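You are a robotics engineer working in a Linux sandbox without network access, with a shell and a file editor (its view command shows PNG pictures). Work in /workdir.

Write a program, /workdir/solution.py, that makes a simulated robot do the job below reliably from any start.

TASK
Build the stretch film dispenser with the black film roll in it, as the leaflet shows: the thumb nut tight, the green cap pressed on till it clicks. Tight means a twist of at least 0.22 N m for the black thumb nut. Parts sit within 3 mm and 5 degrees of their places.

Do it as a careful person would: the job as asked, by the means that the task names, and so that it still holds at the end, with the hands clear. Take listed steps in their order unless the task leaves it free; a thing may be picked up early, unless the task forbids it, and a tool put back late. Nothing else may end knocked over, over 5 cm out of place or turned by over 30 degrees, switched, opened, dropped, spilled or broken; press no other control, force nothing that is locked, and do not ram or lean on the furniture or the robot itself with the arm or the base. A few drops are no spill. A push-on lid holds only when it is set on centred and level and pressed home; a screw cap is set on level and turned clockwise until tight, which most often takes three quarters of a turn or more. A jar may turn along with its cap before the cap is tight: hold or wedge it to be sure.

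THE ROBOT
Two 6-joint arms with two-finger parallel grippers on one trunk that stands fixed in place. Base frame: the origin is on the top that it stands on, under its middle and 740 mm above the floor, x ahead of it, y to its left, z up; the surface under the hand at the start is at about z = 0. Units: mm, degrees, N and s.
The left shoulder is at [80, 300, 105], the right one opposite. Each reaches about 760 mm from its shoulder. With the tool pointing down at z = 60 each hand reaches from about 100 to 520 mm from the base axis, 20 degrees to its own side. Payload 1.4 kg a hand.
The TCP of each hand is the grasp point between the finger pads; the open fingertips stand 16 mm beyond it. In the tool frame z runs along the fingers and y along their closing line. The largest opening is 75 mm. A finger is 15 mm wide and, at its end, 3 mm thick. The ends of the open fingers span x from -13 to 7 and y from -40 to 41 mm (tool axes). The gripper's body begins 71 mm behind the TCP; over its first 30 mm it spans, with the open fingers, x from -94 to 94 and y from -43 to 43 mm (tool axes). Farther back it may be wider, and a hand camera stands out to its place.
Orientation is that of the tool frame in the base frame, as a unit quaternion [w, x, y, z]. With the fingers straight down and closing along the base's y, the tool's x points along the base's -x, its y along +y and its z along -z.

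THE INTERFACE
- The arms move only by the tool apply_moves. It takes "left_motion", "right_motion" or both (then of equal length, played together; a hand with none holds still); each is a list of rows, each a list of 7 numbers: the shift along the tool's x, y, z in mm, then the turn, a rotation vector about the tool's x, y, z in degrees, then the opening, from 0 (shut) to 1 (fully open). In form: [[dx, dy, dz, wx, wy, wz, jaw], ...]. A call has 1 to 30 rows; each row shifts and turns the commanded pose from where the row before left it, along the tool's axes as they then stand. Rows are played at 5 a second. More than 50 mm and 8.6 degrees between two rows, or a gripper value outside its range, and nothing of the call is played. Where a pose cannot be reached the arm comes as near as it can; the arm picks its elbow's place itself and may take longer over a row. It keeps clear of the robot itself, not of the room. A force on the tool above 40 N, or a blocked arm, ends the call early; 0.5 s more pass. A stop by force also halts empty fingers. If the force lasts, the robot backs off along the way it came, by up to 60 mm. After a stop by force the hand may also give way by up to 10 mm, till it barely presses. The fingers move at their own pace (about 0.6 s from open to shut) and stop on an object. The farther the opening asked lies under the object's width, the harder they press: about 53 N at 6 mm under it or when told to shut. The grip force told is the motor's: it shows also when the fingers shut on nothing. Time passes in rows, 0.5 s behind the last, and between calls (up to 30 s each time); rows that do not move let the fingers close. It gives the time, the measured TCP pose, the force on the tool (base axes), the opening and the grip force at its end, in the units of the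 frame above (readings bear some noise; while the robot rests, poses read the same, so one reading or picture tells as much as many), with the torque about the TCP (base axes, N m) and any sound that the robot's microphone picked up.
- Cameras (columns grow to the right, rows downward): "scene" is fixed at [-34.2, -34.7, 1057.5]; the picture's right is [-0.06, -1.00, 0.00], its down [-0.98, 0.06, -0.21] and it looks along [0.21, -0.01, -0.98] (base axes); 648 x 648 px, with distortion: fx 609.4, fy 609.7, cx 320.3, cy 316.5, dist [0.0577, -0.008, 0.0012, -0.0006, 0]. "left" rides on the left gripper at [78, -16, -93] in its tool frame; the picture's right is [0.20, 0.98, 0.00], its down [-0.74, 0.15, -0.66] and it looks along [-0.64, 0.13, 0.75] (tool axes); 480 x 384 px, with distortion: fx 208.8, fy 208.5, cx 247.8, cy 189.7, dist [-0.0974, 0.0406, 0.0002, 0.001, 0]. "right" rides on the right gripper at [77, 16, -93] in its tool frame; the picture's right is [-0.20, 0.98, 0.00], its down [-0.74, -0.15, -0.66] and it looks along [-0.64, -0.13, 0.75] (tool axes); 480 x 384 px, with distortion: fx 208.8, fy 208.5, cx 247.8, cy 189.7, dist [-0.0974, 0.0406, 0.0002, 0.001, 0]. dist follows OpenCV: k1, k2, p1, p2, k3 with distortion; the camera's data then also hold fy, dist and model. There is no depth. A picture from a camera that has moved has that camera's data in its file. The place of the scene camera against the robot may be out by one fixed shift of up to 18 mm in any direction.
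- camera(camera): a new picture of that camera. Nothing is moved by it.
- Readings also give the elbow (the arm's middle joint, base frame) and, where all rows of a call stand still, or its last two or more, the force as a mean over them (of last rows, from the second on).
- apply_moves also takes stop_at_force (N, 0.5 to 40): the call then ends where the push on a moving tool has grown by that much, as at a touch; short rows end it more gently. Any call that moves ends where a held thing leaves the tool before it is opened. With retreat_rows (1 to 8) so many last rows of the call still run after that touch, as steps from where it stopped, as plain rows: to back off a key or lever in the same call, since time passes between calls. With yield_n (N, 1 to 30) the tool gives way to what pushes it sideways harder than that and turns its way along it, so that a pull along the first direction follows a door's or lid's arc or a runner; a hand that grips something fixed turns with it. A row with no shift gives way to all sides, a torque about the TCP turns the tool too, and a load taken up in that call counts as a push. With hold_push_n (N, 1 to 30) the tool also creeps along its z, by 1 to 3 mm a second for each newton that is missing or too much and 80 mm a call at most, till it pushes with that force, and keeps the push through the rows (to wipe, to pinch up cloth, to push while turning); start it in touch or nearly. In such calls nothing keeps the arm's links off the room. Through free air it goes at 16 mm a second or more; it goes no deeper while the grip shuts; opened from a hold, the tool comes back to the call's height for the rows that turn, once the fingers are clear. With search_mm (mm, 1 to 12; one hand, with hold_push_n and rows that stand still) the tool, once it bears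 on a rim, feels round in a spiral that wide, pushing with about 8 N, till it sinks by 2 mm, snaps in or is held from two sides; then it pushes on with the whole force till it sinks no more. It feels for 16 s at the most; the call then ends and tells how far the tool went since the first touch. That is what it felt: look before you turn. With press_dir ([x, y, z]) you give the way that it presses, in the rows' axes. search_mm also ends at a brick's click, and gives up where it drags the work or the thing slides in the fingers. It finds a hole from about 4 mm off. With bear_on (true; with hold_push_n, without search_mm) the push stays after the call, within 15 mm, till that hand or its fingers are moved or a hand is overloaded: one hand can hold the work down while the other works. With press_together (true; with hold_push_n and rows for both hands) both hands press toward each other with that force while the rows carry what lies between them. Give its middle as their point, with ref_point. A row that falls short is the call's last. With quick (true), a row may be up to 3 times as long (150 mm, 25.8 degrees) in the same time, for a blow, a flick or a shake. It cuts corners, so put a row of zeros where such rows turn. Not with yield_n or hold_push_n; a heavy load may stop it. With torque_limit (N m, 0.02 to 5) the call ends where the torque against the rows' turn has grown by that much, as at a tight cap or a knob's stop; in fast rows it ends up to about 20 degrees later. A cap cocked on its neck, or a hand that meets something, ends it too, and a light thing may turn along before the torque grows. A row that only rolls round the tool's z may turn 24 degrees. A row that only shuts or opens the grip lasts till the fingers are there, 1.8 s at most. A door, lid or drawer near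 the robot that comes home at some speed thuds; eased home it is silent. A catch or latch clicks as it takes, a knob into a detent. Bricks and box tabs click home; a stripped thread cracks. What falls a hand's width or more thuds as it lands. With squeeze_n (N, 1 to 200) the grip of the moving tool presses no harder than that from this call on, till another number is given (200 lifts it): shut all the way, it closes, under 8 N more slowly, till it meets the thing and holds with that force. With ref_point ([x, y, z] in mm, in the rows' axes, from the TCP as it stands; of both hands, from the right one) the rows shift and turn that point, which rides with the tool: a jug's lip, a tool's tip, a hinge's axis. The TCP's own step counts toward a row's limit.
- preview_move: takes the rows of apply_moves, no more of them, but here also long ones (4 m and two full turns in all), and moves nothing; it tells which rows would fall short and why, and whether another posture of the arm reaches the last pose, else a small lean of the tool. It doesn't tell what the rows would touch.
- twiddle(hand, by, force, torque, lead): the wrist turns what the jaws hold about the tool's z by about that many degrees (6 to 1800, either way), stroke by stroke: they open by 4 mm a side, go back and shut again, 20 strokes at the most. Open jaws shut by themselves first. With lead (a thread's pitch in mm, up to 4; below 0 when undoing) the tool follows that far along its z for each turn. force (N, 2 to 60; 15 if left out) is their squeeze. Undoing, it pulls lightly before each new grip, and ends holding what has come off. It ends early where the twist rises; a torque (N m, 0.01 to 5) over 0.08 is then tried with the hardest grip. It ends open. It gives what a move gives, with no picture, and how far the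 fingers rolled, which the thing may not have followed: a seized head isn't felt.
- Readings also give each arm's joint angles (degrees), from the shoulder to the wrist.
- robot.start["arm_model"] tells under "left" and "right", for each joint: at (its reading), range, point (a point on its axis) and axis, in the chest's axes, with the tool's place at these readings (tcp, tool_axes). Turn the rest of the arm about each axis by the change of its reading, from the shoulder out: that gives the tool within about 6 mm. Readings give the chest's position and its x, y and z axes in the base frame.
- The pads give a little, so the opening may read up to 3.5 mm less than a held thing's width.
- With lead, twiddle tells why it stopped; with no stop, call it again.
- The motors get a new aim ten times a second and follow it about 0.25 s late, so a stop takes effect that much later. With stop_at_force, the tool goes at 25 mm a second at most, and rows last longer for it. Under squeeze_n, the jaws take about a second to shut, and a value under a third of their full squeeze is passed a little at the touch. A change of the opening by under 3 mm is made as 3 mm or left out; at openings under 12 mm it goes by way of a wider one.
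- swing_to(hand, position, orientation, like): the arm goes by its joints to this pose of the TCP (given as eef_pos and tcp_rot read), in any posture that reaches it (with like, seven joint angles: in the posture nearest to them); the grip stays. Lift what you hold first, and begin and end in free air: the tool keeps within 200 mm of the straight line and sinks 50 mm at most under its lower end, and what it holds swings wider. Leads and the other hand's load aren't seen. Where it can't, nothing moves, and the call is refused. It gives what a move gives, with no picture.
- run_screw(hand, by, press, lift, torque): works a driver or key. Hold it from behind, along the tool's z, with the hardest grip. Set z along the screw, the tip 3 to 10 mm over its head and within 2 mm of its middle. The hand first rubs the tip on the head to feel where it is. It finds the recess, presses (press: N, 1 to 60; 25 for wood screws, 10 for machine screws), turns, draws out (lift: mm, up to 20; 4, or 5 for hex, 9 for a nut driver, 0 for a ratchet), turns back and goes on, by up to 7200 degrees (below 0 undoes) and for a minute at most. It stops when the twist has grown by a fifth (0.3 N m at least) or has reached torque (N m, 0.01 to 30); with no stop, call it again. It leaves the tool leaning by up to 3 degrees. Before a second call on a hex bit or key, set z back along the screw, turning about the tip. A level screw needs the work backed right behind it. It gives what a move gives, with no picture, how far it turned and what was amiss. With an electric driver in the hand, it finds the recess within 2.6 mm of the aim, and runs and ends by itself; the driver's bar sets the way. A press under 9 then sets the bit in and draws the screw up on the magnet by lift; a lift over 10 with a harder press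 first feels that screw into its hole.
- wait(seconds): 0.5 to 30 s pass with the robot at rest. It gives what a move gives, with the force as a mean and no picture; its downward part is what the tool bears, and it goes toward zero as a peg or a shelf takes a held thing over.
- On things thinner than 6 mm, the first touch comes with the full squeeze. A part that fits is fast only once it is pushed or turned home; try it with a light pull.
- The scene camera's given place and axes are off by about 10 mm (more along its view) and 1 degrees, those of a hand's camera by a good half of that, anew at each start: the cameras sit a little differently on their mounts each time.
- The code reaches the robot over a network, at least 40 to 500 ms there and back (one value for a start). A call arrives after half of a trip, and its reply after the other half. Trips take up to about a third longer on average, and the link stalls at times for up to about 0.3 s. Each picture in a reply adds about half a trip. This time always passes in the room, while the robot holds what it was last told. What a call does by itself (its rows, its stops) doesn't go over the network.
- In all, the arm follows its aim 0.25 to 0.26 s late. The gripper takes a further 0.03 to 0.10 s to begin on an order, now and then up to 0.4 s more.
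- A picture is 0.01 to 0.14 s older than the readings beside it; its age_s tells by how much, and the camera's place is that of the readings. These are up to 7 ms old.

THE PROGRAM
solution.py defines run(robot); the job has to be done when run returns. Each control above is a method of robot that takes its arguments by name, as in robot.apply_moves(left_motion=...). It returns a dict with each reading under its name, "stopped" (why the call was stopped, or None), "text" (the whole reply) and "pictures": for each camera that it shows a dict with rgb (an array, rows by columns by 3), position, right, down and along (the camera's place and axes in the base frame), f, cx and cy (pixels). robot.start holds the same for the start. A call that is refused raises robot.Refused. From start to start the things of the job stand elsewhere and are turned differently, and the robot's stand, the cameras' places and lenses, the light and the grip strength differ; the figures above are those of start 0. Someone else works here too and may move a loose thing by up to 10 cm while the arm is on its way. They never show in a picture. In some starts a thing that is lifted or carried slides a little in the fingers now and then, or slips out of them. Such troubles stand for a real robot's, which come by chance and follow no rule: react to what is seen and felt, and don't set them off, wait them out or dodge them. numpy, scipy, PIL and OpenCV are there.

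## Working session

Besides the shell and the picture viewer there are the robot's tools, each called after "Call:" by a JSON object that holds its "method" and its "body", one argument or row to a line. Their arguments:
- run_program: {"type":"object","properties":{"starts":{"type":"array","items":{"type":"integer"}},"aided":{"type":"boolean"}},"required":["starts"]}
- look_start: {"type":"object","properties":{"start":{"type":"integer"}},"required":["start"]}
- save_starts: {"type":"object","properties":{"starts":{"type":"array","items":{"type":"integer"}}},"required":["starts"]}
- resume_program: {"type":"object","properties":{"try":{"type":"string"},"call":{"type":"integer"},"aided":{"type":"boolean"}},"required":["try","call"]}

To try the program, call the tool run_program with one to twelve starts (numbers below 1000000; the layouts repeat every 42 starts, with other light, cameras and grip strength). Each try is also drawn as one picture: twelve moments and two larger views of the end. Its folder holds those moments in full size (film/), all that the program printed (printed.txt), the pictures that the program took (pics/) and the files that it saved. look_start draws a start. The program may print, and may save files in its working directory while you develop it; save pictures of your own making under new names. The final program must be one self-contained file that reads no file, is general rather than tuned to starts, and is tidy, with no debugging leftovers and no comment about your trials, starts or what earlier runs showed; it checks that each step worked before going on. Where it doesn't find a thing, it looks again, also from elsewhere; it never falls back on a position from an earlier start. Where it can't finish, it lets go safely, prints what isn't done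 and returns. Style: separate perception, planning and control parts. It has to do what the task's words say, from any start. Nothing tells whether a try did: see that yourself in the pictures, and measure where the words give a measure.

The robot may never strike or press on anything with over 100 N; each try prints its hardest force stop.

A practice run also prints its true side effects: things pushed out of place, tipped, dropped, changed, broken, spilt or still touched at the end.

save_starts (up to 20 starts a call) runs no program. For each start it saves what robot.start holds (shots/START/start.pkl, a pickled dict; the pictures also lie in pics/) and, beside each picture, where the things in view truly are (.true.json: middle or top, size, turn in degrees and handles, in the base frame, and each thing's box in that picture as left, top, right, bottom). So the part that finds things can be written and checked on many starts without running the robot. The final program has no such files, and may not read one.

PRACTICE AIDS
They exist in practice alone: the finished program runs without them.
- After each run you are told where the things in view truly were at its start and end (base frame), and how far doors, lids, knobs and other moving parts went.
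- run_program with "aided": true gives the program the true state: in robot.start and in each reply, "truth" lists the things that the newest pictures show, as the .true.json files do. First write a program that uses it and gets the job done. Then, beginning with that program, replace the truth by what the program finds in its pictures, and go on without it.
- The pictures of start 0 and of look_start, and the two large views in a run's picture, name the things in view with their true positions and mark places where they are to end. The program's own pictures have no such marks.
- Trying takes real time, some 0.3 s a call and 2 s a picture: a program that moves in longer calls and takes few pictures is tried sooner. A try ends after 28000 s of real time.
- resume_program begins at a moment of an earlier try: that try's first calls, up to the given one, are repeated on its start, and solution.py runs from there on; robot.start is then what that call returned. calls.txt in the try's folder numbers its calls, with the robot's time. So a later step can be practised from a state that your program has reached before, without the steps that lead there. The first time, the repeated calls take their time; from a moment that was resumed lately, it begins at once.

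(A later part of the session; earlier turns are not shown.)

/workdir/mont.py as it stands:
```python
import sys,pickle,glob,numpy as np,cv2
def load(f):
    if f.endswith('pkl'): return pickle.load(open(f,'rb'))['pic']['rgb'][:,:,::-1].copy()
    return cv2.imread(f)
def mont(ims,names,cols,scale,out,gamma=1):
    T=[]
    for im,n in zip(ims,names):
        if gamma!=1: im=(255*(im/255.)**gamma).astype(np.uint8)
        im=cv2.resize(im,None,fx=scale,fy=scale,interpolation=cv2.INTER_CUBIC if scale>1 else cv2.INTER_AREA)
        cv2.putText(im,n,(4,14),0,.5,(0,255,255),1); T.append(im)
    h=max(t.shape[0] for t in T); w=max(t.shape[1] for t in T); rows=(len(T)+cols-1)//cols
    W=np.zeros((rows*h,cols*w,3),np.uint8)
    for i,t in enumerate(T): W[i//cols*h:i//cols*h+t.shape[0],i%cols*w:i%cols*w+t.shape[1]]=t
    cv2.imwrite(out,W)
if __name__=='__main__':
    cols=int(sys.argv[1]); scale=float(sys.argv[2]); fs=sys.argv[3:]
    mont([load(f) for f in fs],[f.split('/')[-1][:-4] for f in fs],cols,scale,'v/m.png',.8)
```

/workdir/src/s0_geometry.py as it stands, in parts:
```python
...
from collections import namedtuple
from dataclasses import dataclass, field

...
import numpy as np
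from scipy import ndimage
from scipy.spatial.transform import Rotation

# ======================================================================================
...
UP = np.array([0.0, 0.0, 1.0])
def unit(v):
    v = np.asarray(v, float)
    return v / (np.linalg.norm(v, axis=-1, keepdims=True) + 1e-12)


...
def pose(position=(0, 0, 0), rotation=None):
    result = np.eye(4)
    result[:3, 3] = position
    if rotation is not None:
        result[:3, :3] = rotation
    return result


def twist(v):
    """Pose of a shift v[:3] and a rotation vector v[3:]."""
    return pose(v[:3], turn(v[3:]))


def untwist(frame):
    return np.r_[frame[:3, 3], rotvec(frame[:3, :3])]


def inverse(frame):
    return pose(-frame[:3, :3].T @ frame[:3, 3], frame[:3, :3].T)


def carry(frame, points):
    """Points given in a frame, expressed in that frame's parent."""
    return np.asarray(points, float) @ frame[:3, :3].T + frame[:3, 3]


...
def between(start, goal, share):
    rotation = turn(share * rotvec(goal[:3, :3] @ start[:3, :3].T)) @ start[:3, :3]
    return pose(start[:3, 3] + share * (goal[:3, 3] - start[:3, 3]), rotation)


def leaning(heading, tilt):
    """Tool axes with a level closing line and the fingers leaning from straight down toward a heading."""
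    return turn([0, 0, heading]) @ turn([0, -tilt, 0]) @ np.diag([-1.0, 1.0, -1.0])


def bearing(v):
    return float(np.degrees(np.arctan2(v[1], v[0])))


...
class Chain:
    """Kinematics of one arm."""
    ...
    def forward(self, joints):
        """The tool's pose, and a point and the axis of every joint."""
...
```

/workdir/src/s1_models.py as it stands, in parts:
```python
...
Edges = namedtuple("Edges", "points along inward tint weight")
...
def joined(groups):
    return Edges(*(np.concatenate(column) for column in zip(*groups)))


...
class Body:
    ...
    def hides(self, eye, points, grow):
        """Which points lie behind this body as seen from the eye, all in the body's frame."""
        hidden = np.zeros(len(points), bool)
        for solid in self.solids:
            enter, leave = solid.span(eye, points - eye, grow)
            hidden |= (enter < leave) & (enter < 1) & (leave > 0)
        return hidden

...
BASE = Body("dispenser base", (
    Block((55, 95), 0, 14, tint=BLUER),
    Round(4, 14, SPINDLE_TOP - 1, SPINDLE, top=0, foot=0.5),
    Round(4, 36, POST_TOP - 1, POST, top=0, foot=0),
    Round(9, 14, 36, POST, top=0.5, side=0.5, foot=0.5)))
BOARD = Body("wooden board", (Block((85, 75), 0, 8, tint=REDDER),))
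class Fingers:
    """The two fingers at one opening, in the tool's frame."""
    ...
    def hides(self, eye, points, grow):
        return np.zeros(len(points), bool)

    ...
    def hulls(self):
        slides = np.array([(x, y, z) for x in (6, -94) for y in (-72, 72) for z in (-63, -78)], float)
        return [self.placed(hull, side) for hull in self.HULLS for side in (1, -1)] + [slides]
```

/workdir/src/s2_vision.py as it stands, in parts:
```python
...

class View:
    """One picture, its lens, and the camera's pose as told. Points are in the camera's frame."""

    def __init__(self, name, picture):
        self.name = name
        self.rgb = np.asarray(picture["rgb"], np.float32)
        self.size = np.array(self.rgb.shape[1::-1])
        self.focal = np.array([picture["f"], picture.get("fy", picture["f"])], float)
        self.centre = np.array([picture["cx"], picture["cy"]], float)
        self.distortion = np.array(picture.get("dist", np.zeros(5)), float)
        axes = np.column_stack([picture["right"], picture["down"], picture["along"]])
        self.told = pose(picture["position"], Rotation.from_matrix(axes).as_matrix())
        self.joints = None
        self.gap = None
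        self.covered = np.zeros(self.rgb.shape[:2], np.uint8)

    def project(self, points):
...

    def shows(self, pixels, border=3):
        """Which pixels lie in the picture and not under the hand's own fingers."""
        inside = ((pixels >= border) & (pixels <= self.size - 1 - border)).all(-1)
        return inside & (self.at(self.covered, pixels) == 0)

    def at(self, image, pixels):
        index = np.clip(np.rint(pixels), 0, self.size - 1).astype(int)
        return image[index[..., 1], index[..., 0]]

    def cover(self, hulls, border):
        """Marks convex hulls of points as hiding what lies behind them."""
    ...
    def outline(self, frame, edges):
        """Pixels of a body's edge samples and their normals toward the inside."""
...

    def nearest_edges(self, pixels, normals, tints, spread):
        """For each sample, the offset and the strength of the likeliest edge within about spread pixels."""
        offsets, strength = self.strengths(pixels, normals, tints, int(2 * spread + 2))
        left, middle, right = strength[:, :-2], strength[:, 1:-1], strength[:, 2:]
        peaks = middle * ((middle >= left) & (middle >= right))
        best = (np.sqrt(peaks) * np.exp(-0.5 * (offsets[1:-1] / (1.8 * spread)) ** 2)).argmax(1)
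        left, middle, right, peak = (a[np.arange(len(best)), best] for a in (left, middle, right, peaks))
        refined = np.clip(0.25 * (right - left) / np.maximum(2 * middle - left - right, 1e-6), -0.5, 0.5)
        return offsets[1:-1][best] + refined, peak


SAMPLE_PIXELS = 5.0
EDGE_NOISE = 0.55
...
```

```bash
cd /workdir; cat > st2.py <<'E'
import pickle,json,numpy as np,collections
np.set_printoptions(suppress=True,linewidth=200,precision=0)
import cv2
P=collections.defaultdict(list)
for s in range(40):
    st=pickle.load(open(f'shots/{s}/start.pkl','rb'))
    T={}
    for c in('scene','left','right'):
        d=json.load(open(f'shots/{s}/pics/000_{c}.true.json'))
        for t in d['things']: T.setdefault(t['name'],t)
    if s<12: print(s,st['left_eef_pos'],st['left_tcp_rot'],st['right_eef_pos'],st['right_tcp_rot'],st['chest position'])
    for k,t in T.items(): P[k].append(t['centre'])
im=np.full((700,1100,3),255,np.uint8)
col={'cork brake disc':(80,140,200),'yellow core plug':(0,210,230),'black film roll':(0,0,0),'red core plug':(0,0,255),'brass collar':(0,140,140),'black thumb nut':(120,120,120),'green end cap':(0,180,0),'white guide roller':(255,0,255),'bridge bar':(255,200,0)}
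rad={'cork brake disc':27,'yellow core plug':29,'black film roll':28,'red core plug':29,'brass collar':11,'black thumb nut':20,'green end cap':9,'white guide roller':13,'bridge bar':5}
for k in col:
    print(k,len(P[k]),np.min(P[k],0),np.max(P[k],0))
    for x,y,z in P[k]: cv2.circle(im,(int(550-y),int(650-x)),rad[k]//2,col[k],2)
for x in range(0,700,100): cv2.line(im,(0,650-x),(1100,650-x),(200,200,200),1); cv2.putText(im,str(x),(0,650-x),0,.4,(0,0,0))
for y in range(-500,600,100): cv2.line(im,(550-y,0),(550-y,700),(200,200,200),1); cv2.putText(im,str(y),(550-y,690),0,.4,(0,0,0))
cv2.imwrite('v/m.png',im); print(list(P))
E
python3 st2.py
```

```text
0 [397.1, 296.8, 125.2] [-0.007, 0.0, 1.0, -0.001] [304.6, -296.9, 125.9] [-0.008, -0.001, 1.0, 0.003] [0.2, 0.1, 104.9]
1 [397.2, 296.4, 125.6] [-0.007, 0.0, 1.0, -0.003] [300.6, -296.8, 127.2] [-0.015, 0.001, 1.0, 0.002] [0.1, -0.2, 104.9]
2 [397.4, 296.9, 116.7] [-0.006, -0.001, 1.0, -0.002] [387.2, -220.7, 121.9] [-0.012, -0.001, 1.0, 0.0] [0.1, 0.0, 104.8]
3 [396.9, 297.0, 109.7] [-0.008, 0.0, 1.0, -0.002] [397.0, -296.9, 122.1] [-0.012, -0.001, 1.0, 0.002] [0.1, -0.1, 105.1]
4 [396.0, 296.7, 120.7] [-0.008, 0.0, 1.0, -0.002] [303.7, -296.8, 125.6] [-0.01, -0.001, 1.0, 0.003] [-0.0, -0.2, 104.9]
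5 [396.7, 296.9, 128.1] [-0.008, -0.001, 1.0, -0.001] [304.7, -297.6, 125.7] [-0.007, -0.008, 1.0, 0.002] [0.2, -0.1, 105.0]
6 [397.1, 296.3, 116.2] [-0.006, 0.0, 1.0, -0.003] [398.1, -296.9, 121.8] [-0.01, 0.003, 1.0, 0.002] [-0.1, 0.1, 105.0]
7 [398.4, 296.5, 112.1] [-0.005, 0.001, 1.0, -0.003] [304.0, -296.9, 125.7] [-0.01, 0.0, 1.0, 0.002] [-0.0, 0.2, 105.1]
8 [396.8, 296.8, 125.5] [-0.007, 0.0, 1.0, -0.002] [304.7, -296.9, 125.8] [-0.008, 0.0, 1.0, 0.003] [0.1, 0.0, 105.1]
9 [398.5, 296.5, 115.0] [-0.004, -0.001, 1.0, -0.003] [305.0, -297.2, 126.2] [-0.007, 0.002, 1.0, 0.002] [0.0, 0.1, 105.1]
10 [397.4, 296.7, 122.9] [-0.003, 0.0, 1.0, -0.003] [394.9, -296.9, 123.2] [-0.016, 0.001, 1.0, 0.002] [-0.0, -0.1, 105.0]
11 [396.8, 296.6, 120.9] [-0.008, 0.0, 1.0, -0.002] [304.0, -297.0, 126.6] [-0.008, -0.001, 1.0, 0.002] [0.1, 0.1, 104.9]
cork brake disc 40 [  79. -132.    5.] [505. 324.   5.]
yellow core plug 40 [  66. -110.   14.] [490. 386.  14.]
black film roll 40 [  91. -101.   53.] [517. 300.  53.]
red core plug 40 [  98. -395.   18.] [502. 275.  18.]
brass collar 40 [  68. -383.    6.] [513. 220.  14.]
black thumb nut 40 [  82. -437.   10.] [561. 259.  18.]
green end cap 39 [ 103. -347.    9.] [548. 114.  17.]
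white guide roller 40 [ 338. -345.   69.] [ 388. -145.   69.]
bridge bar 40 [ 275. -300.   23.] [340. -91.  23.]
['cork brake disc', 'yellow core plug', 'black film roll', 'red core plug', 'white guide roller', 'bridge bar', 'brass collar', 'black thumb nut', 'green end cap', 'amber shade', 'silver knob', 'brass sleeve', 'dispenser base', 'table lamp base', 'blue plug', 'spares carton']
```

View /workdir/v/m.png

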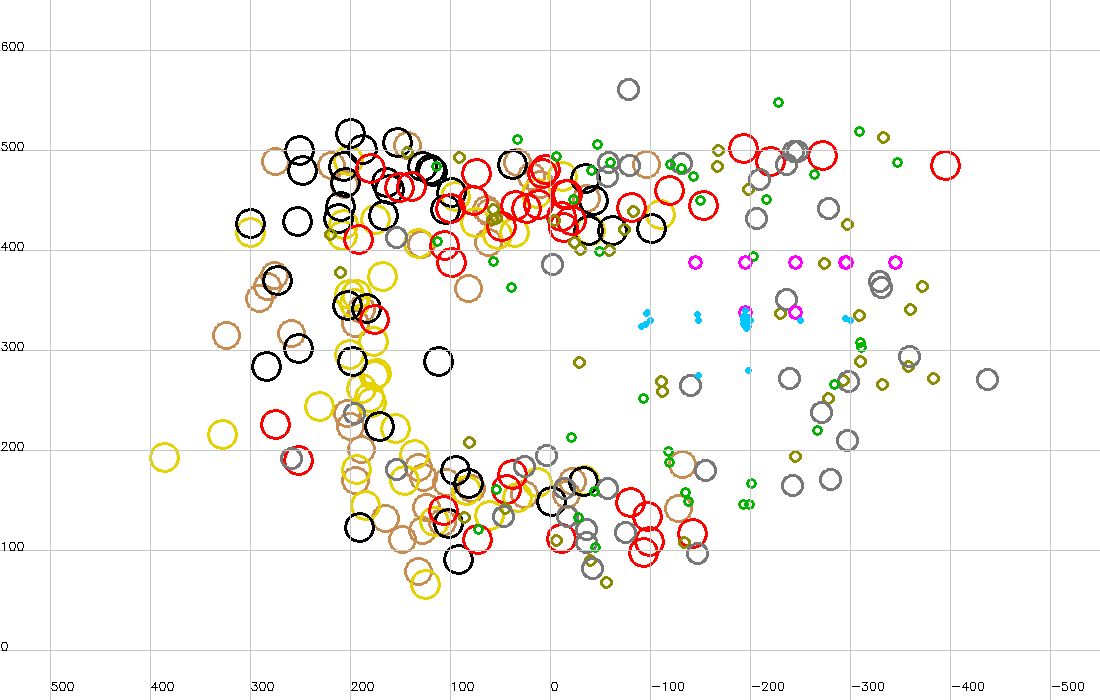

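```bash
cd /workdir; cat > src/s3_calibration.py <<'E'
from s2_vision import *  # BUILD: drop

# ======================================================================================
# Perception: where the hands, the cameras and the fixtures truly are
# ======================================================================================

SIDES = ("left", "right")


@dataclass
class Placed:
    """A body at a pose, in the base frame or in the tool frame of the hand that holds it.

    doubt is the standard deviation of that pose as a twist in the body's own frame.
    """

    body: Body
    frame: np.ndarray
    doubt: tuple = (0, 0, 0, 0, 0, 0)
    holder: str = None
    support: float = 0.0
    count: float = 0.0
    covariance: np.ndarray = None

    @property
    def position(self):
        return self.frame[:3, 3]

    @property
    def axis(self):
        return self.frame[:3, 2]


class Calibration:
    """A Kalman filter over the errors of the arms and cameras and over the places of the two fixtures."""

    PRIOR = {
        "left arm": [1.5] * 6 + [0.8] * 3, "right arm": [1.5] * 6 + [0.8] * 3,
        "left": [4, 4, 7, 0.45, 0.45, 0.45], "right": [4, 4, 7, 0.45, 0.45, 0.45],
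        "scene": [12, 12, 16, 0.9, 0.9, 0.9],
        BASE.name: [15, 15, 2], BOARD.name: [15, 15, 2],
    }
    TREMOR = [0.7, 0.7, 0.7, 0.2, 0.2, 0.2]
    SEAT_TREMOR = [0.15, 0.15, 0.3, 0.05, 0.05, 0.05]
    HAND_MASS_CENTRE = (-44, 0, -110)

    def __init__(self, chains):
        self.chains = chains
        ends = np.cumsum([len(doubts) for doubts in self.PRIOR.values()])
        self.index = {name: np.arange(end - len(doubts), end) for (name, doubts), end in zip(self.PRIOR.items(), ends)}
        self.values = np.zeros(ends[-1])
        self.covariance = np.diag(np.concatenate(list(self.PRIOR.values())) ** 2.0)
        self.fixtures = {}

    def arm_error(self, side, joints, values=None):
        """The motion that takes the tool from where it is read to where it is."""
        errors = (self.values if values is None else values)[self.index[side + " arm"]]
        read, points, axes = self.chains[side].forward(joints)
        levers = (np.cross(carry(read, self.HAND_MASS_CENTRE) - points[1:4], -UP) * axes[1:4]).sum(1) / 300
        sag = np.r_[0, errors[6:] * levers, 0, 0]
        return self.chains[side].forward(joints + errors[:6] + sag)[0] @ inverse(read)

    def fixture(self, body, values=None):
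        x, y, yaw = (self.values if values is None else values)[self.index[body.name]]
        return self.fixtures[body] @ twist([x, y, 0, 0, 0, yaw])

    def seat(self, name, values=None):
        return twist((self.values if values is None else values)[self.index[name]])

    def camera(self, view, values=None):
        told = view.told @ self.seat(view.name, values)
        return self.arm_error(view.name, view.stance[view.name].joints, values) @ told if view.name in SIDES else told

    def tool(self, side, stance, values=None):
        return self.arm_error(side, stance[side].joints, values) @ stance[side].frame

    def doubt(self, name):
        return np.sqrt(np.diag(self.covariance)[self.index[name]])

    def cover_fingers(self, view):
        if view.name in SIDES:
            own = view.stance[view.name]
            to_camera = inverse(view.told @ self.seat(view.name)) @ own.frame
            view.cover([carry(to_camera, hull) for hull in Fingers(own.gap).hulls()], 3)

    def fit(self, view, things=(), blockers=(), fixtures=None, fingers=False, search=False):
        """Fits fixtures, fingers and loose things to one picture, without taking the outcome over yet."""
        fixtures = list(self.fixtures if fixtures is None else fixtures)
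        return PictureFit(self, view, list(things), list(blockers), fixtures, fingers).solve(search)

    def adopt(self, fitted):
        """Takes over what a fit tells about the robot and the fixtures."""
        known, count = fitted.known, len(fitted.known)
        before = self.covariance[np.ix_(known, known)]
        gain = np.linalg.solve(before, self.covariance[known]).T
        self.values += gain @ (fitted.result.values[:count] - self.values[known])
        self.covariance -= gain @ (before - fitted.result.covariance[:count, :count]) @ gain.T


class PictureFit:
    """The fit of one picture. Its unknowns are some of the calibration's, a tremor, and the things' poses."""

    def __init__(self, calibration, view, things, blockers, fixtures, fingers):
        self.calibration, self.view, self.things, self.fixtures = calibration, view, things, fixtures
        self.blockers = blockers + [Placed(body, calibration.fixture(body))
                                    for body in calibration.fixtures if body not in fixtures]
        self.fingers = [Fingers(view.stance[view.name].gap)] if fingers else []
        holders = {thing.holder for thing in things} | {view.name}
        names = [view.name] + [side + " arm" for side in SIDES if side in holders] + [body.name for body in fixtures]
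        self.known = np.concatenate([calibration.index[name] for name in names])
        self.free = [np.flatnonzero(thing.doubt) for thing in things]
        self.result = None

    def unpack(self, values):
        """The camera's pose, its own tool's pose as it sees it, the calibration's values and the things' frames."""
        state, rest = self.calibration.values.copy(), values[len(self.known):]
        state[self.known] = values[:len(self.known)]
        camera = self.calibration.camera(self.view, state) @ twist(rest[:6])
        tool = None
        if self.view.name in SIDES:
            seated = self.view.told @ self.calibration.seat(self.view.name, state) @ twist(rest[6:12])
            tool = inverse(seated) @ self.view.stance[self.view.name].frame
        frames, rest = [], rest[12:]
        for thing, free in zip(self.things, self.free):
            change = np.zeros(6)
            change[free], rest = rest[:len(free)], rest[len(free):]
            frames.append(thing.frame @ twist(change))
        return camera, tool, state, frames

    def place(self, values):
        camera, tool, state, frames = self.unpack(values)
        world = inverse(camera)

        def seen(thing, frame):
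            if thing.holder is None:
                return world @ frame
            if thing.holder == self.view.name:
                return tool @ frame
            return world @ self.calibration.tool(thing.holder, self.view.stance, state) @ frame

        return ([seen(thing, frame) for thing, frame in zip(self.things, frames)]
                + [world @ self.calibration.fixture(body, state) for body in self.fixtures]
                + [tool for _ in self.fingers] + [seen(thing, thing.frame) for thing in self.blockers])

    def solve(self, search):
        calibration = self.calibration
        doubts = np.concatenate([calibration.TREMOR, calibration.SEAT_TREMOR]
                                + [np.array(thing.doubt)[free] for thing, free in zip(self.things, self.free)])
        mean = np.r_[calibration.values[self.known], np.zeros(len(doubts))]
        covariance = block_diag(calibration.covariance[np.ix_(self.known, self.known)], np.diag(doubts ** 2.0))
        fitted = [thing.body for thing in self.things] + self.fixtures + self.fingers
        calibration.cover_fingers(self.view)
        scene = Scene(self.view, fitted, [thing.body for thing in self.blockers], self.place, mean, covariance)
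        self.result = scene.search() if search else scene.refine(mean)
        return self

    @property
    def camera(self):
        return self.unpack(self.result.values)[0]

    def found(self, number=0):
        """One of the loose things at its fitted pose."""
        first = len(self.known) + 12 + sum(len(free) for free in self.free[:number])
        rows = first + np.arange(len(self.free[number]))
        covariance = np.zeros((6, 6))
        covariance[np.ix_(self.free[number], self.free[number])] = self.result.covariance[np.ix_(rows, rows)]
        return replace(self.things[number], frame=self.unpack(self.result.values)[3][number], covariance=covariance,
                       support=self.result.support[number], count=self.result.count[number])

    def support(self, body):
        """The share and the number of a fixture's edge samples that met an edge."""
        number = len(self.things) + self.fixtures.index(body)
        return self.result.support[number], self.result.count[number]
E
python3 - <<'E'
import re
p='/workdir/src/s0_geometry.py'; s=open(p).read()
s=s.replace("from dataclasses import dataclass, field","from dataclasses import dataclass, field, replace").replace("from scipy import ndimage\n","from scipy import ndimage\nfrom scipy.linalg import block_diag\n")
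open(p,'w').write(s)
p='/workdir/src/s2_vision.py'; s=open(p).read()
i=s.index("SAMPLE_PIXELS = 5.0")
s=s[:i]+'''# The fitted values, their covariance and how well they explain the picture;
# per body, the share and the number of samples that met an edge.
Fit = namedtuple("Fit", "values covariance merit support count")


class Scene:
    """Bodies to be laid on the edges of one picture.

    place(values) gives the poses of the bodies, then of the blockers, in the camera's frame.
    mean and covariance are what is known of the values beforehand.
    """

    SAMPLE_PIXELS = 5.0
    EDGE_NOISE = 0.55
    FAINT_EDGE = 0.45

    def __init__(self, view, bodies, blockers, place, mean, covariance):
        self.view, self.bodies, self.blockers, self.place = view, bodies, blockers, place
        self.mean, self.covariance = mean, covariance
        self.prior = np.linalg.inv(covariance)

    def visible(self, frames, number):
        """The edge samples of one body that nothing hides, and their pixels and normals."""
        view, body, frame = self.view, self.bodies[number], frames[number]
        eye = inverse(frame)[:3, 3]
        edges = body.edges(eye, self.SAMPLE_PIXELS * np.linalg.norm(eye) / view.focal[0])
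        pixels, normals = view.outline(frame, edges)
        points = carry(frame, edges.points)
        keep = view.shows(pixels, covered=not isinstance(body, Fingers)) & (points[:, 2] > 20)
        for other, (blocker, place) in enumerate(zip(self.bodies + self.blockers, frames)):
            if other != number:
                local = inverse(place)
                margin = 1.5 * np.linalg.norm(local[:3, 3]) / view.focal[0]
                keep &= ~blocker.hides(local[:3, 3], carry(local, points), margin)
        return Edges(*(column[keep] for column in edges)), pixels[keep], normals[keep]

    def samples(self, values):
        """All visible samples: their edges, pixels, normals and bodies, and how their pixels follow the values."""
        frames = self.place(values)
        edges, pixels, normals = zip(*(self.visible(frames, number) for number in range(len(self.bodies))))
        owner = np.concatenate([np.full(len(own), number) for number, own in enumerate(pixels)])
        pixels = np.concatenate(pixels)
        moved = np.array([np.concatenate([carry(frame, own.points) for frame, own in zip(self.place(nudged), edges)])
                          for nudged in values + 0.01 * np.eye(len(values))])
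        slopes = 100 * (self.view.project(moved) - pixels).transpose(1, 2, 0)
        return joined(edges), pixels, np.concatenate(normals), owner, slopes

    def refine(self, values, spreads=(2.5, 1.5, 1.0, 0.8)):
        """Moves the values till the samples lie on the nearest edges."""
        information, merit, support, count = self.prior, 0.0, np.zeros(len(self.bodies)), np.zeros(len(self.bodies))
        for spread in spreads:
            edges, pixels, normals, owner, slopes = self.samples(values)
            if len(pixels) == 0:
                break
            offsets, strength = self.view.nearest_edges(pixels, normals, edges.tint, spread)
            jacobian = (slopes * normals[:, :, None]).sum(1)
            trust = edges.weight * np.minimum(strength / self.FAINT_EDGE, 1) ** 2
            step = np.zeros(len(values))
            for scale in (2.0, 1.2, 0.8, 0.6, 0.5):
                weight = trust / (1 + ((offsets - jacobian @ step) / (scale * spread)) ** 2) / self.EDGE_NOISE ** 2
                information = self.prior + jacobian.T @ (jacobian * weight[:, None])
                step = np.linalg.solve(information, jacobian.T @ (weight * offsets) + self.prior @ (self.mean - values))
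            values = values + step
            misses = np.abs(offsets - jacobian @ step)
            met = edges.weight * (misses < 0.8) * (strength > self.FAINT_EDGE / 2)
            count = np.bincount(owner, met, len(self.bodies))
            support = count / np.maximum(np.bincount(owner, edges.weight, len(self.bodies)), 1)
            surprise = (values - self.mean) @ self.prior @ (values - self.mean)
            merit = (trust * np.exp(-2 * misses ** 2) - 0.3 * edges.weight).sum() - 0.3 * surprise
        return Fit(values, np.linalg.inv(information), merit, support, count)

    def search(self, tries=3):
        """Slides the whole outline over the picture, then refines from the best few places."""
        edges, pixels, normals, _, slopes = self.samples(self.mean)
        if len(pixels) < 6:
            return self.refine(self.mean)
        middle = slopes.mean(0)
        doubt = middle @ self.covariance @ middle.T
        reach = np.clip(3 * np.sqrt(np.diag(doubt)), 3, 70).astype(int)
        shifts = np.mgrid[-reach[0]:reach[0] + 1:1.5, -reach[1]:reach[1] + 1:1.5].transpose(1, 2, 0)
        agreement = self.view.agreement(pixels, normals, edges, shifts)
        peaks = np.argwhere(agreement == ndimage.maximum_filter(agreement, 5))
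        peaks = sorted(map(tuple, peaks), key=lambda peak: -agreement[peak])[:tries]
        starts = [self.mean + self.covariance @ middle.T @ np.linalg.solve(doubt, shifts[peak]) for peak in peaks]
        return max((self.refine(start, (4.0, 2.5, 1.5, 1.0, 0.8)) for start in starts), key=lambda fit: fit.merit)
'''
s=s.replace('''    def __init__(self, name, picture):
        self.name = name
''','''    def __init__(self, name, picture, stance):
        self.name, self.stance = name, stance
''').replace("        self.joints = None\n        self.gap = None\n","")
s=s.replace('''    def shows(self, pixels, border=3):
        """Which pixels lie in the picture and not under the hand's own fingers."""
        inside = ((pixels >= border) & (pixels <= self.size - 1 - border)).all(-1)
        return inside & (self.at(self.covered, pixels) == 0)
''','''    def shows(self, pixels, border=3, covered=True):
        """Which pixels lie in the picture and not under the hand's own fingers."""
        inside = ((pixels >= border) & (pixels <= self.size - 1 - border)).all(-1)
        return inside & (self.at(self.covered, pixels) == 0) if covered else inside
''')
s=s.replace('''    def nearest_edges(''','''    def agreement(self, pixels, normals, edges, shifts):
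        """How well edge samples meet the picture's edges when they are all shifted alike, for many shifts."""
        smooth = cv2.GaussianBlur(np.sqrt(self.rgb + 10), (0, 0), 1.3)
        slopes = np.stack([cv2.Sobel(smooth, -1, 1, 0), cv2.Sobel(smooth, -1, 0, 1)], axis=-1) / 8
        total = np.zeros(shifts.shape[:-1])
        for pixel, normal, tint, weight in zip(pixels, normals, edges.tint, edges.weight):
            across = self.at(slopes, pixel + shifts) @ normal
            total += weight * np.clip(across @ tint if tint.any() else np.linalg.norm(across, axis=-1), -0.2, 0.6)
        return total

    def nearest_edges(''')
s=s.replace('''class View:
''','''# What is read of one arm: the tool's pose, the joint angles and the opening.
Stance = namedtuple("Stance", "frame joints gap")


class View:
''')
open(p,'w').write(s)
E
cat > dev.py <<'E'
# helpers for offline work
import sys,pickle,glob,json,time; sys.path.insert(0,'/workdir/src'); sys.path.insert(0,'/workdir')
from s3_calibration import *
from mont import mont
np.set_printoptions(suppress=True,linewidth=200,precision=2)
def quat(q): return Rotation.from_quat([q[1],q[2],q[3],q[0]]).as_matrix()
def stance_of(r): return {s:Stance(pose(r[s+'_eef_pos'],quat(r[s+'_tcp_rot'])),np.array(r[s+'_joint angles'])[Chain.JOINTS],r[s+'_finger_gap']) for s in SIDES}
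def draw(f,sc=2,gamma=.7,crop=None):
    v=f.view; im=cv2.resize((255*(v.rgb[:,:,::-1]/255)**gamma).astype(np.uint8),None,fx=sc,fy=sc,interpolation=cv2.INTER_CUBIC)
    S=Scene(v,[t.body for t in f.things]+f.fixtures+f.fingers,[t.body for t in f.blockers],f.place,f.result.values,np.eye(len(f.result.values)))
    e,px,n,own,_=S.samples(f.result.values)
    if len(px):
        off,st=v.nearest_edges(px,n,e.tint,.8)
        for p,o,s in zip(px,off,st): cv2.circle(im,tuple(((p+.5)*sc-.5).round().astype(int)),1,(0,255,255) if abs(o)<.8 and s>.22 else (255,0,255),-1)
    return im if crop is None else im[crop[1]*sc:crop[3]*sc,crop[0]*sc:crop[2]*sc]
E
cat > u1.py <<'E'
from dev import *
st=pickle.load(open('shots/0/start.pkl','rb')); C=Calibration({s:Chain(st,s) for s in SIDES})
S0=stance_of(st); ims=[];N=[]
for s in SIDES:
    v=View(s,st['pictures'][s],S0); t=time.time(); f=C.fit(v,fingers=True,search=True); C.adopt(f); print(s,f.result.support,C.values[C.index[s]],C.doubt(s),time.time()-t)
C.fixtures={BASE:pose((312,8,0)),BOARD:pose((337,-207,0))}
for side in 'lr':
  for k,fn in enumerate(sorted(glob.glob(f'runs/005_start0/d/{side}*_b*.pkl'))):
    d=pickle.load(open(fn,'rb')); v=View(d['side'],d['pic'],{**S0,d['side']:Stance(pose(d['p'],d['R']),d['q'],d['gap'])})
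    pred=C.camera(v); b0=C.fixture(BASE)
    t=time.time(); f=C.fit(v,fingers=True,search=k<2); C.adopt(f)
    rel=untwist(inverse(inverse(b0)@pred)@inverse(C.fixture(BASE))@f.camera)
    print(fn[-24:],f.result.support,f.result.count,'innov',rel,'%.2fs'%(time.time()-t))
    if k%3==0: ims.append(draw(f,2)[:600,100:860]); N.append(fn[-20:])
for n in C.index: print(n,C.values[C.index[n]],C.doubt(n))
mont(ims[:6],N,3,.85,'v/m.png')
E
python3 u1.py
```

```text
left [0.98] [ 0.07 -3.01  7.33 -0.29  0.38 -0.3 ] [0.58 0.32 0.36 0.16 0.23 0.12] 0.3132467269897461
right [1.] [-2.   -3.04  9.57  0.32  0.3  -0.18] [0.59 0.3  0.35 0.16 0.23 0.12] 0.2731661796569824
d/l001_b100_240_22_0.pkl [0.93 0.95 0.94] [135.5  37.   96. ] innov [ 3.44  5.78  4.92  0.97 -1.46  2.18] 0.49s
d/l003_b100_200_12_0.pkl [0.92 1.   0.96] [137.  28.  98.] innov [ 0.97  0.76  0.03  0.03 -0.01 -0.36] 0.19s
/d/l005_b100_160_5_0.pkl [0.91 1.   0.99] [125.  22. 101.] innov [ 0.98 -0.07  0.01 -0.08 -0.07 -0.34] 0.13s
/d/l007_b60_170_15_0.pkl [0.78 1.   0.93] [114.  39.  95.] innov [0.37 0.15 0.02 0.12 0.12 0.07] 0.13s
d/l009_b100_170_30_0.pkl [0.75 0.97 0.96] [122.  39.  98.] innov [ 0.02 -2.63 -0.74  0.08 -0.12  0.21] 0.17s
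/l011_b100_230_30_25.pkl [0.89 0.86 0.99] [140.5  38.  101. ] innov [-1.04 -1.22 -1.13  0.18 -0.14 -0.04] 0.19s
l013_b100_230_30_-25.pkl [0.85 0.9  0.92] [131.5  38.   94. ] innov [ 0.89  0.9  -0.56 -0.01 -0.1   0.12] 0.18s
/d/l015_b50_240_25_0.pkl [0.9  0.93 0.94] [129.  43.  96.] innov [ 0.43  0.88  0.23 -0.01 -0.03  0.08] 0.14s
0/d/l017_b0_240_25_0.pkl [0.88 0.92 0.92] [121.5  47.   94. ] innov [-0.09  1.43  1.6   0.05 -0.15  0.19] 0.23s
0/d/l020_b0_222_20_0.pkl [0.89 0.92 0.92] [133.  45.  94.] innov [-0.45  1.51  0.93 -0.03 -0.08  0.14] 0.15s
0/d/l023_b0_222_35_0.pkl [0.96 0.91 0.94] [120.5  52.   96. ] innov [-0.06  0.57  0.17  0.03 -0.28  0.14] 0.12s
0/d/l026_b0_300_38_0.pkl [0.78 0.86 0.93] [29. 32. 95.] innov [-0.49  0.16  0.35 -0.03 -0.2   0.12] 0.09s
/d/l029_b0_235_30_35.pkl [0.94 0.48 0.99] [101.5  12.  101. ] innov [-1.62 -0.36 -0.01 -0.   -0.22  0.09] 0.12s
d/l032_b0_235_30_-35.pkl [0.92 0.96 0.78] [118.  49.  80.] innov [ 1.56  1.35 -0.42  0.   -0.1   0.17] 0.11s
d/l035_b100_240_22_0.pkl [0.9  0.95 0.95] [130.  37.  97.] innov [ 0.    0.1  -0.06 -0.    0.15 -0.12] 0.13s
d/r001_b100_240_22_0.pkl [0.89 0.51 0.98] [131.5  25.  100. ] innov [ 3.61 -6.12 -4.27  0.42 -0.95  0.79] 0.76s
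d/r003_b100_200_12_0.pkl [0.87 0.62 0.99] [131.  45. 101.] innov [ 0.52 -0.04  0.16 -0.3  -0.21 -0.01] 0.28s
/d/r005_b100_160_5_0.pkl [0.86 0.66 0.91] [114.  59.  93.] innov [ 0.55  1.23  0.82 -0.12 -0.34  0.01] 0.14s
/d/r007_b60_170_15_0.pkl [0.77 0.49 0.96] [119.  24.  98.] innov [-0.73  0.24  1.71  0.08  0.14 -0.18] 0.12s
d/r009_b100_170_30_0.pkl [0.86 0.4  0.96] [151.  20.  98.] innov [-0.71  0.11  0.69  0.38  0.31 -0.11] 0.11s
/r011_b100_230_30_25.pkl [0.82 0.36 0.81] [128.   9.  83.] innov [-0.58 -0.17  0.2   0.21  0.41  0.1 ] 0.11s
r013_b100_230_30_-25.pkl [0.89 0.69 1.  ] [142.  37. 102.] innov [-0.29 -0.25 -0.83  0.08  0.03 -0.07] 0.12s
/d/r015_b50_240_25_0.pkl [0.88 0.87 0.97] [131.  26.  99.] innov [ 0.49  0.09 -0.44  0.05  0.19  0.08] 0.12s
0/d/r017_b0_240_25_0.pkl [0.85 1.   0.98] [119.5  14.  100. ] innov [ 1.23 -0.02  0.12  0.01  0.    0.11] 0.15s
0/d/r020_b0_222_20_0.pkl [0.74 1.   0.96] [109.5  22.   98. ] innov [ 0.48  0.13  0.21 -0.   -0.07  0.17] 0.13s
0/d/r023_b0_222_35_0.pkl [0.95 1.   1.  ] [121.   5. 102.] innov [ 0.23  0.06  0.48  0.01  0.16 -0.11] 0.14s
0/d/r026_b0_300_38_0.pkl [0.98 0.   1.  ] [ 46.   0. 102.] innov [ 0.59 -0.02 -0.37  0.05  0.11  0.05] 0.07s
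/d/r029_b0_235_30_35.pkl [0.84 0.   0.96] [116.5   0.   98. ] innov [-0.1   1.25 -0.76 -0.01 -0.08  0.23] 0.07s
d/r032_b0_235_30_-35.pkl [0.87 0.89 1.  ] [ 96.  33. 102.] innov [ 1.18  0.32 -0.18  0.03 -0.33 -0.08] 0.07s
d/r035_b100_240_22_0.pkl [0.9  0.69 0.98] [133.5  35.  100. ] innov [ 0.44  0.15 -0.59  0.11  0.04 -0.03] 0.07s
left arm [-0.71 -1.1  -0.72  1.32 -0.12 -3.1   0.82  0.77  0.12] [0.21 0.5  0.63 0.17 0.09 0.18 0.29 0.55 0.57]
right arm [ 0.37 -0.26  0.21  0.29  0.33  1.48  0.12  0.37  0.67] [0.21 0.5  0.61 0.15 0.09 0.18 0.3  0.53 0.54]
left [ 0.38 -3.01  7.31 -0.34  0.38 -0.33] [0.18 0.08 0.09 0.04 0.07 0.03]
right [-1.79 -2.78 10.04  0.38  0.61 -0.26] [0.17 0.08 0.09 0.04 0.07 0.03]
scene [0. 0. 0. 0. 0. 0.] [12.  12.  16.   0.9  0.9  0.9]
dispenser base [-6.26 10.92  0.23] [0.86 1.61 0.19]
wooden board [-6.33 10.75  0.1 ] [1.03 1.69 0.2 ]
```

View /workdir/v/m.png

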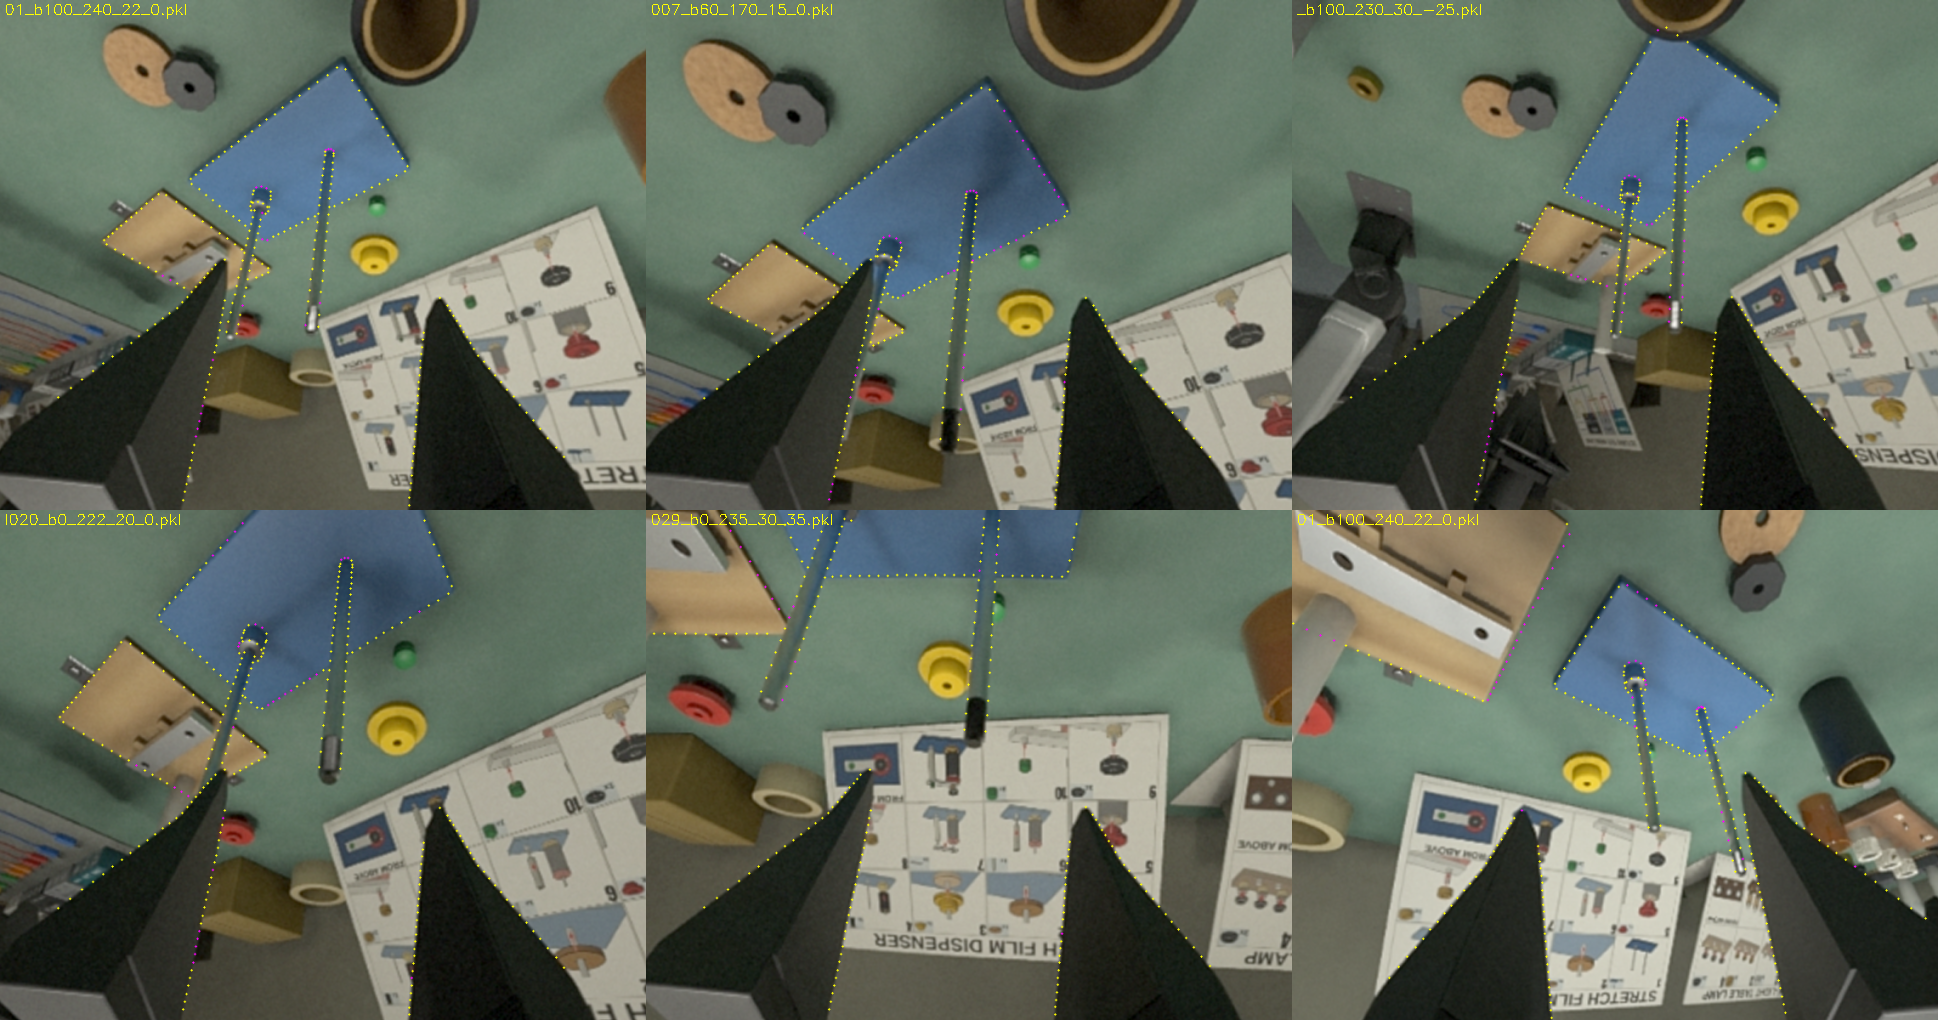

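```bash
cd /workdir; cat > src/s6_control.py <<'E'
from s3_calibration import *  # BUILD: drop

# ======================================================================================
# Control: moving the hands to true poses
# ======================================================================================

FULL_GAP = 75.0


class Rig:
    """The robot, its latest readings and its calibration. All goals are true poses of a tool."""

    ROWS_PER_CALL = 30

    def __init__(self, robot):
        self.robot = robot
        self.chains = {side: Chain(robot.start, side) for side in SIDES}
        self.calibration = Calibration(self.chains)
        self.jaw = {side: 1.0 for side in SIDES}
        self.reply = self.stance = None
        self.take(robot.start)

    def take(self, reply):
        self.reply = reply
        self.stance = {}
        for side in SIDES:
            rotation = Rotation.from_quat(np.roll(reply[side + "_tcp_rot"], -1)).as_matrix()
            self.stance[side] = Stance(pose(reply[side + "_eef_pos"], rotation),
                                       np.array(reply[side + "_joint angles"])[Chain.JOINTS],
                                       reply[side + "_finger_gap"])

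    def tool(self, side):
        return self.calibration.tool(side, self.stance)

    def gap(self, side):
        return self.stance[side].gap

    def force(self, side):
        return np.array(self.reply[side + "_force"], float)

    def look(self, name):
        return View(name, self.robot.camera(camera=name)["pictures"][name], self.stance)

    def reading_for(self, side, goal):
        """What the tool's pose reads when it truly is at the goal."""
        joints = self.chains[side].solve(goal)
        return inverse(self.calibration.arm_error(side, self.stance[side].joints if joints is None else joints)) @ goal

    def rows(self, side, goals, stride, swing=7.0):
        rows, last = [], self.stance[side].frame
        for goal in (self.reading_for(side, goal) for goal in goals):
            step = untwist(inverse(last) @ goal)
            count = int(np.ceil(max(np.linalg.norm(step[:3]) / stride, np.linalg.norm(step[3:]) / swing, 0.01)))
            frames = [between(last, goal, k / count) for k in range(count + 1)]
            rows += [untwist(inverse(a) @ b) for a, b in zip(frames, frames[1:])]
            last = goal
        return rows

    def play(self, side, rows, **options):
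        """Plays rows of shifts and turns, and tells why they were stopped, if they were."""
        for first in range(0, len(rows), self.ROWS_PER_CALL):
            motion = [[*map(float, row), self.jaw[side]] for row in rows[first:first + self.ROWS_PER_CALL]]
            self.take(self.robot.apply_moves(**{side + "_motion": motion}, **options))
            if self.reply["stopped"]:
                return self.reply["stopped"]
        return None

    def move(self, side, *goals, stride=30.0, **options):
        return self.play(side, self.rows(side, goals, stride), **options)

    def settle(self, side, goal, point=(0, 0, 0), tolerance=0.5, tries=4):
        """Corrects the tool's pose till a point of it is where the goal puts it."""
        for _ in range(tries):
            tool = self.tool(side)
            if (np.linalg.norm(carry(goal, point) - carry(tool, point)) < tolerance
                    and np.linalg.norm(untwist(inverse(tool) @ goal)[3:]) < 1.5 * tolerance):
                break
            self.move(side, goal)

    def set_gap(self, side, gap, **options):
        self.jaw[side] = float(np.clip(gap / FULL_GAP, 0, 1))
        self.play(side, [np.zeros(6)], **options)
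E
cat > xp.py <<'E'
# helpers for experiments on the robot
import os
from dev import *
from s6_control import *
NAMES=dict(cork='cork brake disc',yellow='yellow core plug',roll='black film roll',red='red core plug',roller='white guide roller',bar='bridge bar',collar='brass collar',nut='black thumb nut',cap='green end cap',base='dispenser base')
class X(Rig):
    def __init__(s,robot,cal=None):
        if 'arm_model' not in robot.start:
            robot.start={**pickle.load(open('/workdir/shots/0/start.pkl','rb')),**robot.start}
        super().__init__(robot); s.n=0; s.truth={}; os.makedirs('d',exist_ok=True); s.calls=0
        s.jaw={k:min(1,s.gap(k)/75) if s.reply[k+'_finger_force']<2 else 0. for k in SIDES}
        if cal:
            c=s.calibration; c.values,c.covariance,fx=pickle.load(open(cal,'rb')); c.fixtures={BASE:fx[0],BOARD:fx[1]}
    def save(s):
        c=s.calibration; pickle.dump((c.values,c.covariance,[c.fixtures[BASE],c.fixtures[BOARD]]),open('cal.pkl','wb'))
    def shot(s,name,tag=''):
        r=s.robot.camera(camera=name); tr=r.get('truth') or []
        if isinstance(tr,dict): tr=tr.get('things',[])
        for t in tr: s.truth[t['name']]=t
        pickle.dump(dict(pic=r['pictures'][name],cam=name,stance={k:tuple(v) for k,v in s.stance.items()},truth=tr,values=s.calibration.values.copy()),open(f'd/{s.n:03d}_{name[0]}_{tag}.pkl','wb')); s.n+=1
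        return View(name,r['pictures'][name],s.stance)
    def cal(s,side,tag='cal',search=False,**k):
        f=s.calibration.fit(s.shot(side,tag),fingers=s.gap(side)>70,search=search,**k); s.calibration.adopt(f); return f
    def tr(s,key,cam='scene'):
        if cam: s.shot(cam,'tr')
        t=s.truth[NAMES[key]]; return np.array(t['centre'],float),t['tilt'],t['yaw']
    def head(s,side,p): return bearing(np.array(p)[:2]-s.chains[side].foot[:2])
    def at(s,side,p,tilt,dh=0,off=(0,0,0),head=None):
        R=leaning((s.head(side,p) if head is None else head)+dh,tilt); return pose(np.array(p,float)-R@off,R)
    def go(s,side,g,point=(0,0,0),**k):
        room=s.chains[side].room(s.chains[side].solve(g))
        if room<1: print('ROOM',room)
        r=s.move(side,g,**k)
        if r: print('STOP',r)
        else: s.settle(side,g,point)
    def say(s,side,tag,point=(0,0,0)):
        r=s.reply; extra=[l for l in r['text'].split('\n') if not l.startswith(('left_','right_','chest','t:'))]
        print(tag,'t',r['t'],carry(s.tool(side),point).round(1),'F',s.force(side),'T',r[side+'_wrist_torque'],'gap',s.gap(side),r[side+'_finger_force'],extra)
    def boot(s,base):
        c=s.calibration
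        for k in SIDES: c.adopt(c.fit(View(k,s.robot.start['pictures'][k],s.stance),fingers=True,search=True))
        c.fixtures={BASE:pose((*base,0)),BOARD:pose((base[0]+25,base[1]-215,0))}
        for k in SIDES: s.move(k,pose(s.tool(k)[:3,3]+[-10,0,100],leaning(0,25)))
        for k in SIDES:
            b=np.array([*base,0.]); u=unit((b-s.chains[k].foot)*[1,1,0])
            for i,(back,z,tilt,dh) in enumerate([(130,240,22,0),(60,235,28,-25),(60,235,28,25),(130,200,15,0)]):
                s.go(k,s.at(k,b-back*u+[0,0,z],tilt,dh)); f=s.cal(k,search=i<2); print(k,f.result.support)
            s.park(k)
        s.save()
    def park(s,k):
        s.move(k,pose((300,330 if k=='left' else -330,260),leaning(0,35)))
def load(fn):
    d=pickle.load(open(fn,'rb')); return View(d['cam'],d['pic'],{k:Stance(*v) for k,v in d['stance'].items()}),d
E
cat > solution.py <<'E'
import sys; sys.path.insert(0,'/workdir')
from xp import *
def run(robot):
    x=X(robot); x.boot((305,15)); print(x.calibration.fixture(BASE)[:3,3])
    x.shot('scene'); off=(x.calibration.fixture(BASE)[:3,3]-[305,15,0])
    # close-ups of every part
    for key,side in (('yellow','left'),('roll','left'),('red','right'),('roller','right'),('bar','right'),('collar','right'),('cork','right'),('nut','right'),('cap','left')):
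        c,_,_=x.tr(key,None); c=c+off; h=x.truth[NAMES[key]]['foot_top_z'][1]
        dh0={'cap':35,'roll':40,'collar':-20,'cork':0}.get(key,0)
        up=lambda T: pose((T[0,3],T[1,3],max(T[2,3],225)),leaning(bearing(T[:2,2]),30))
        views=[(0,35),(10,60)] if key in('roll',) else [(10,45),(35,28)]
        if key=='roller': views=[(25,40),(50,40)]
        if key in('roll',): views=[(15,30),(50,25)]
        for i,(tilt,d) in enumerate(views):
            g=x.at(side,[c[0],c[1],h],tilt,dh0,off=(0,0,d))
            if i==0: x.move(side,up(x.tool(side)),up(g))
            x.go(side,g,stride=20); x.shot(side,key)
        x.move(side,up(x.tool(side)),stride=20)
        if key in('roll','nut','cap'): x.park(side)
E
```

```text
(no output)
```

Call:
{"method": "run_program", "body": {
  "starts": [0],
  "aided": true
}}

```text
start 0: the program ran to its end; ended at 198 s after 173 calls; force stops 0; side effects: none; picture: runs/008_start0/film.png
truly, at the start (base frame, mm): cork brake disc middle [169.0, -22.0, 5.0], turned 90.0 degrees; yellow core plug middle [457.0, 14.0, 14.0], turned 161.0 degrees; black film roll middle [224.0, 171.0, 53.0], turned 63.0 degrees; red core plug middle [495.0, -272.0, 18.0], turned -116.0 degrees; white guide roller middle [388.0, -245.0, 69.0], turned -90.0 degrees; bridge bar middle [334.0, -193.0, 23.0], turned -91.0 degrees; brass collar middle [68.0, -56.0, 6.0], turned 101.0 degrees; black thumb nut middle [195.0, 4.0, 11.0], turned -48.0 degrees; green end cap middle [389.0, 57.0, 9.0], turned 179.0 degrees; amber shade middle [395.0, 290.0, 43.0], turned 90.0 degrees; amber shade middle [445.0, 370.0, 43.0], turned 90.0 degrees; amber shade middle [345.0, 370.0, 43.0], turned 90.0 degrees; silver knob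 middle [280.0, 300.0, 9.0], turned 90.0 degrees; silver knob middle [260.0, 370.0, 9.0], turned 90.0 degrees; brass sleeve middle [435.0, 485.0, 15.0], turned 90.0 degrees; brass sleeve middle [435.0, 570.0, 15.0], turned 90.0 degrees
truly, at the end (base frame, mm): cork brake disc middle [169.0, -22.0, 5.0], turned 90.0 degrees; yellow core plug middle [457.0, 14.0, 14.0], turned 161.0 degrees; black film roll middle [224.0, 171.0, 53.0], turned 63.0 degrees; red core plug middle [495.0, -272.0, 18.0], turned -116.0 degrees; white guide roller middle [388.0, -244.0, 69.0], turned -84.0 degrees; bridge bar middle [334.0, -193.0, 23.0], turned -91.0 degrees; brass collar middle [68.0, -56.0, 6.0], turned 101.0 degrees; black thumb nut middle [195.0, 4.0, 11.0], turned -48.0 degrees; green end cap middle [389.0, 57.0, 9.0], turned 179.0 degrees; amber shade middle [345.0, 370.0, 43.0], turned 90.0 degrees; amber shade middle [395.0, 290.0, 43.0], turned 90.0 degrees; silver knob middle [280.0, 300.0, 9.0], turned 90.0 degrees; silver knob middle [260.0, 370.0, 9.0], turned 90.0 degrees; amber shade middle [445.0, 370.0, 43.0], turned 90.0 degrees; table lamp base middle [310.0, 570.0, 41.0], turned -90.0 degrees; blue plug middle [367.0, -595.0, 7.0], turned -90.0 degrees
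left [0.9  0.98 0.98]
left [0.95 0.94 0.86]
left [0.95 0.92 1.  ]
left [0.91 1.   0.96]
right [0.85 0.45 0.9 ]
right [0.88 0.88 0.98]
right [0.93 0.   0.98]
right [0.91 0.63 0.98]
[304.89  13.8    0.  ]
```

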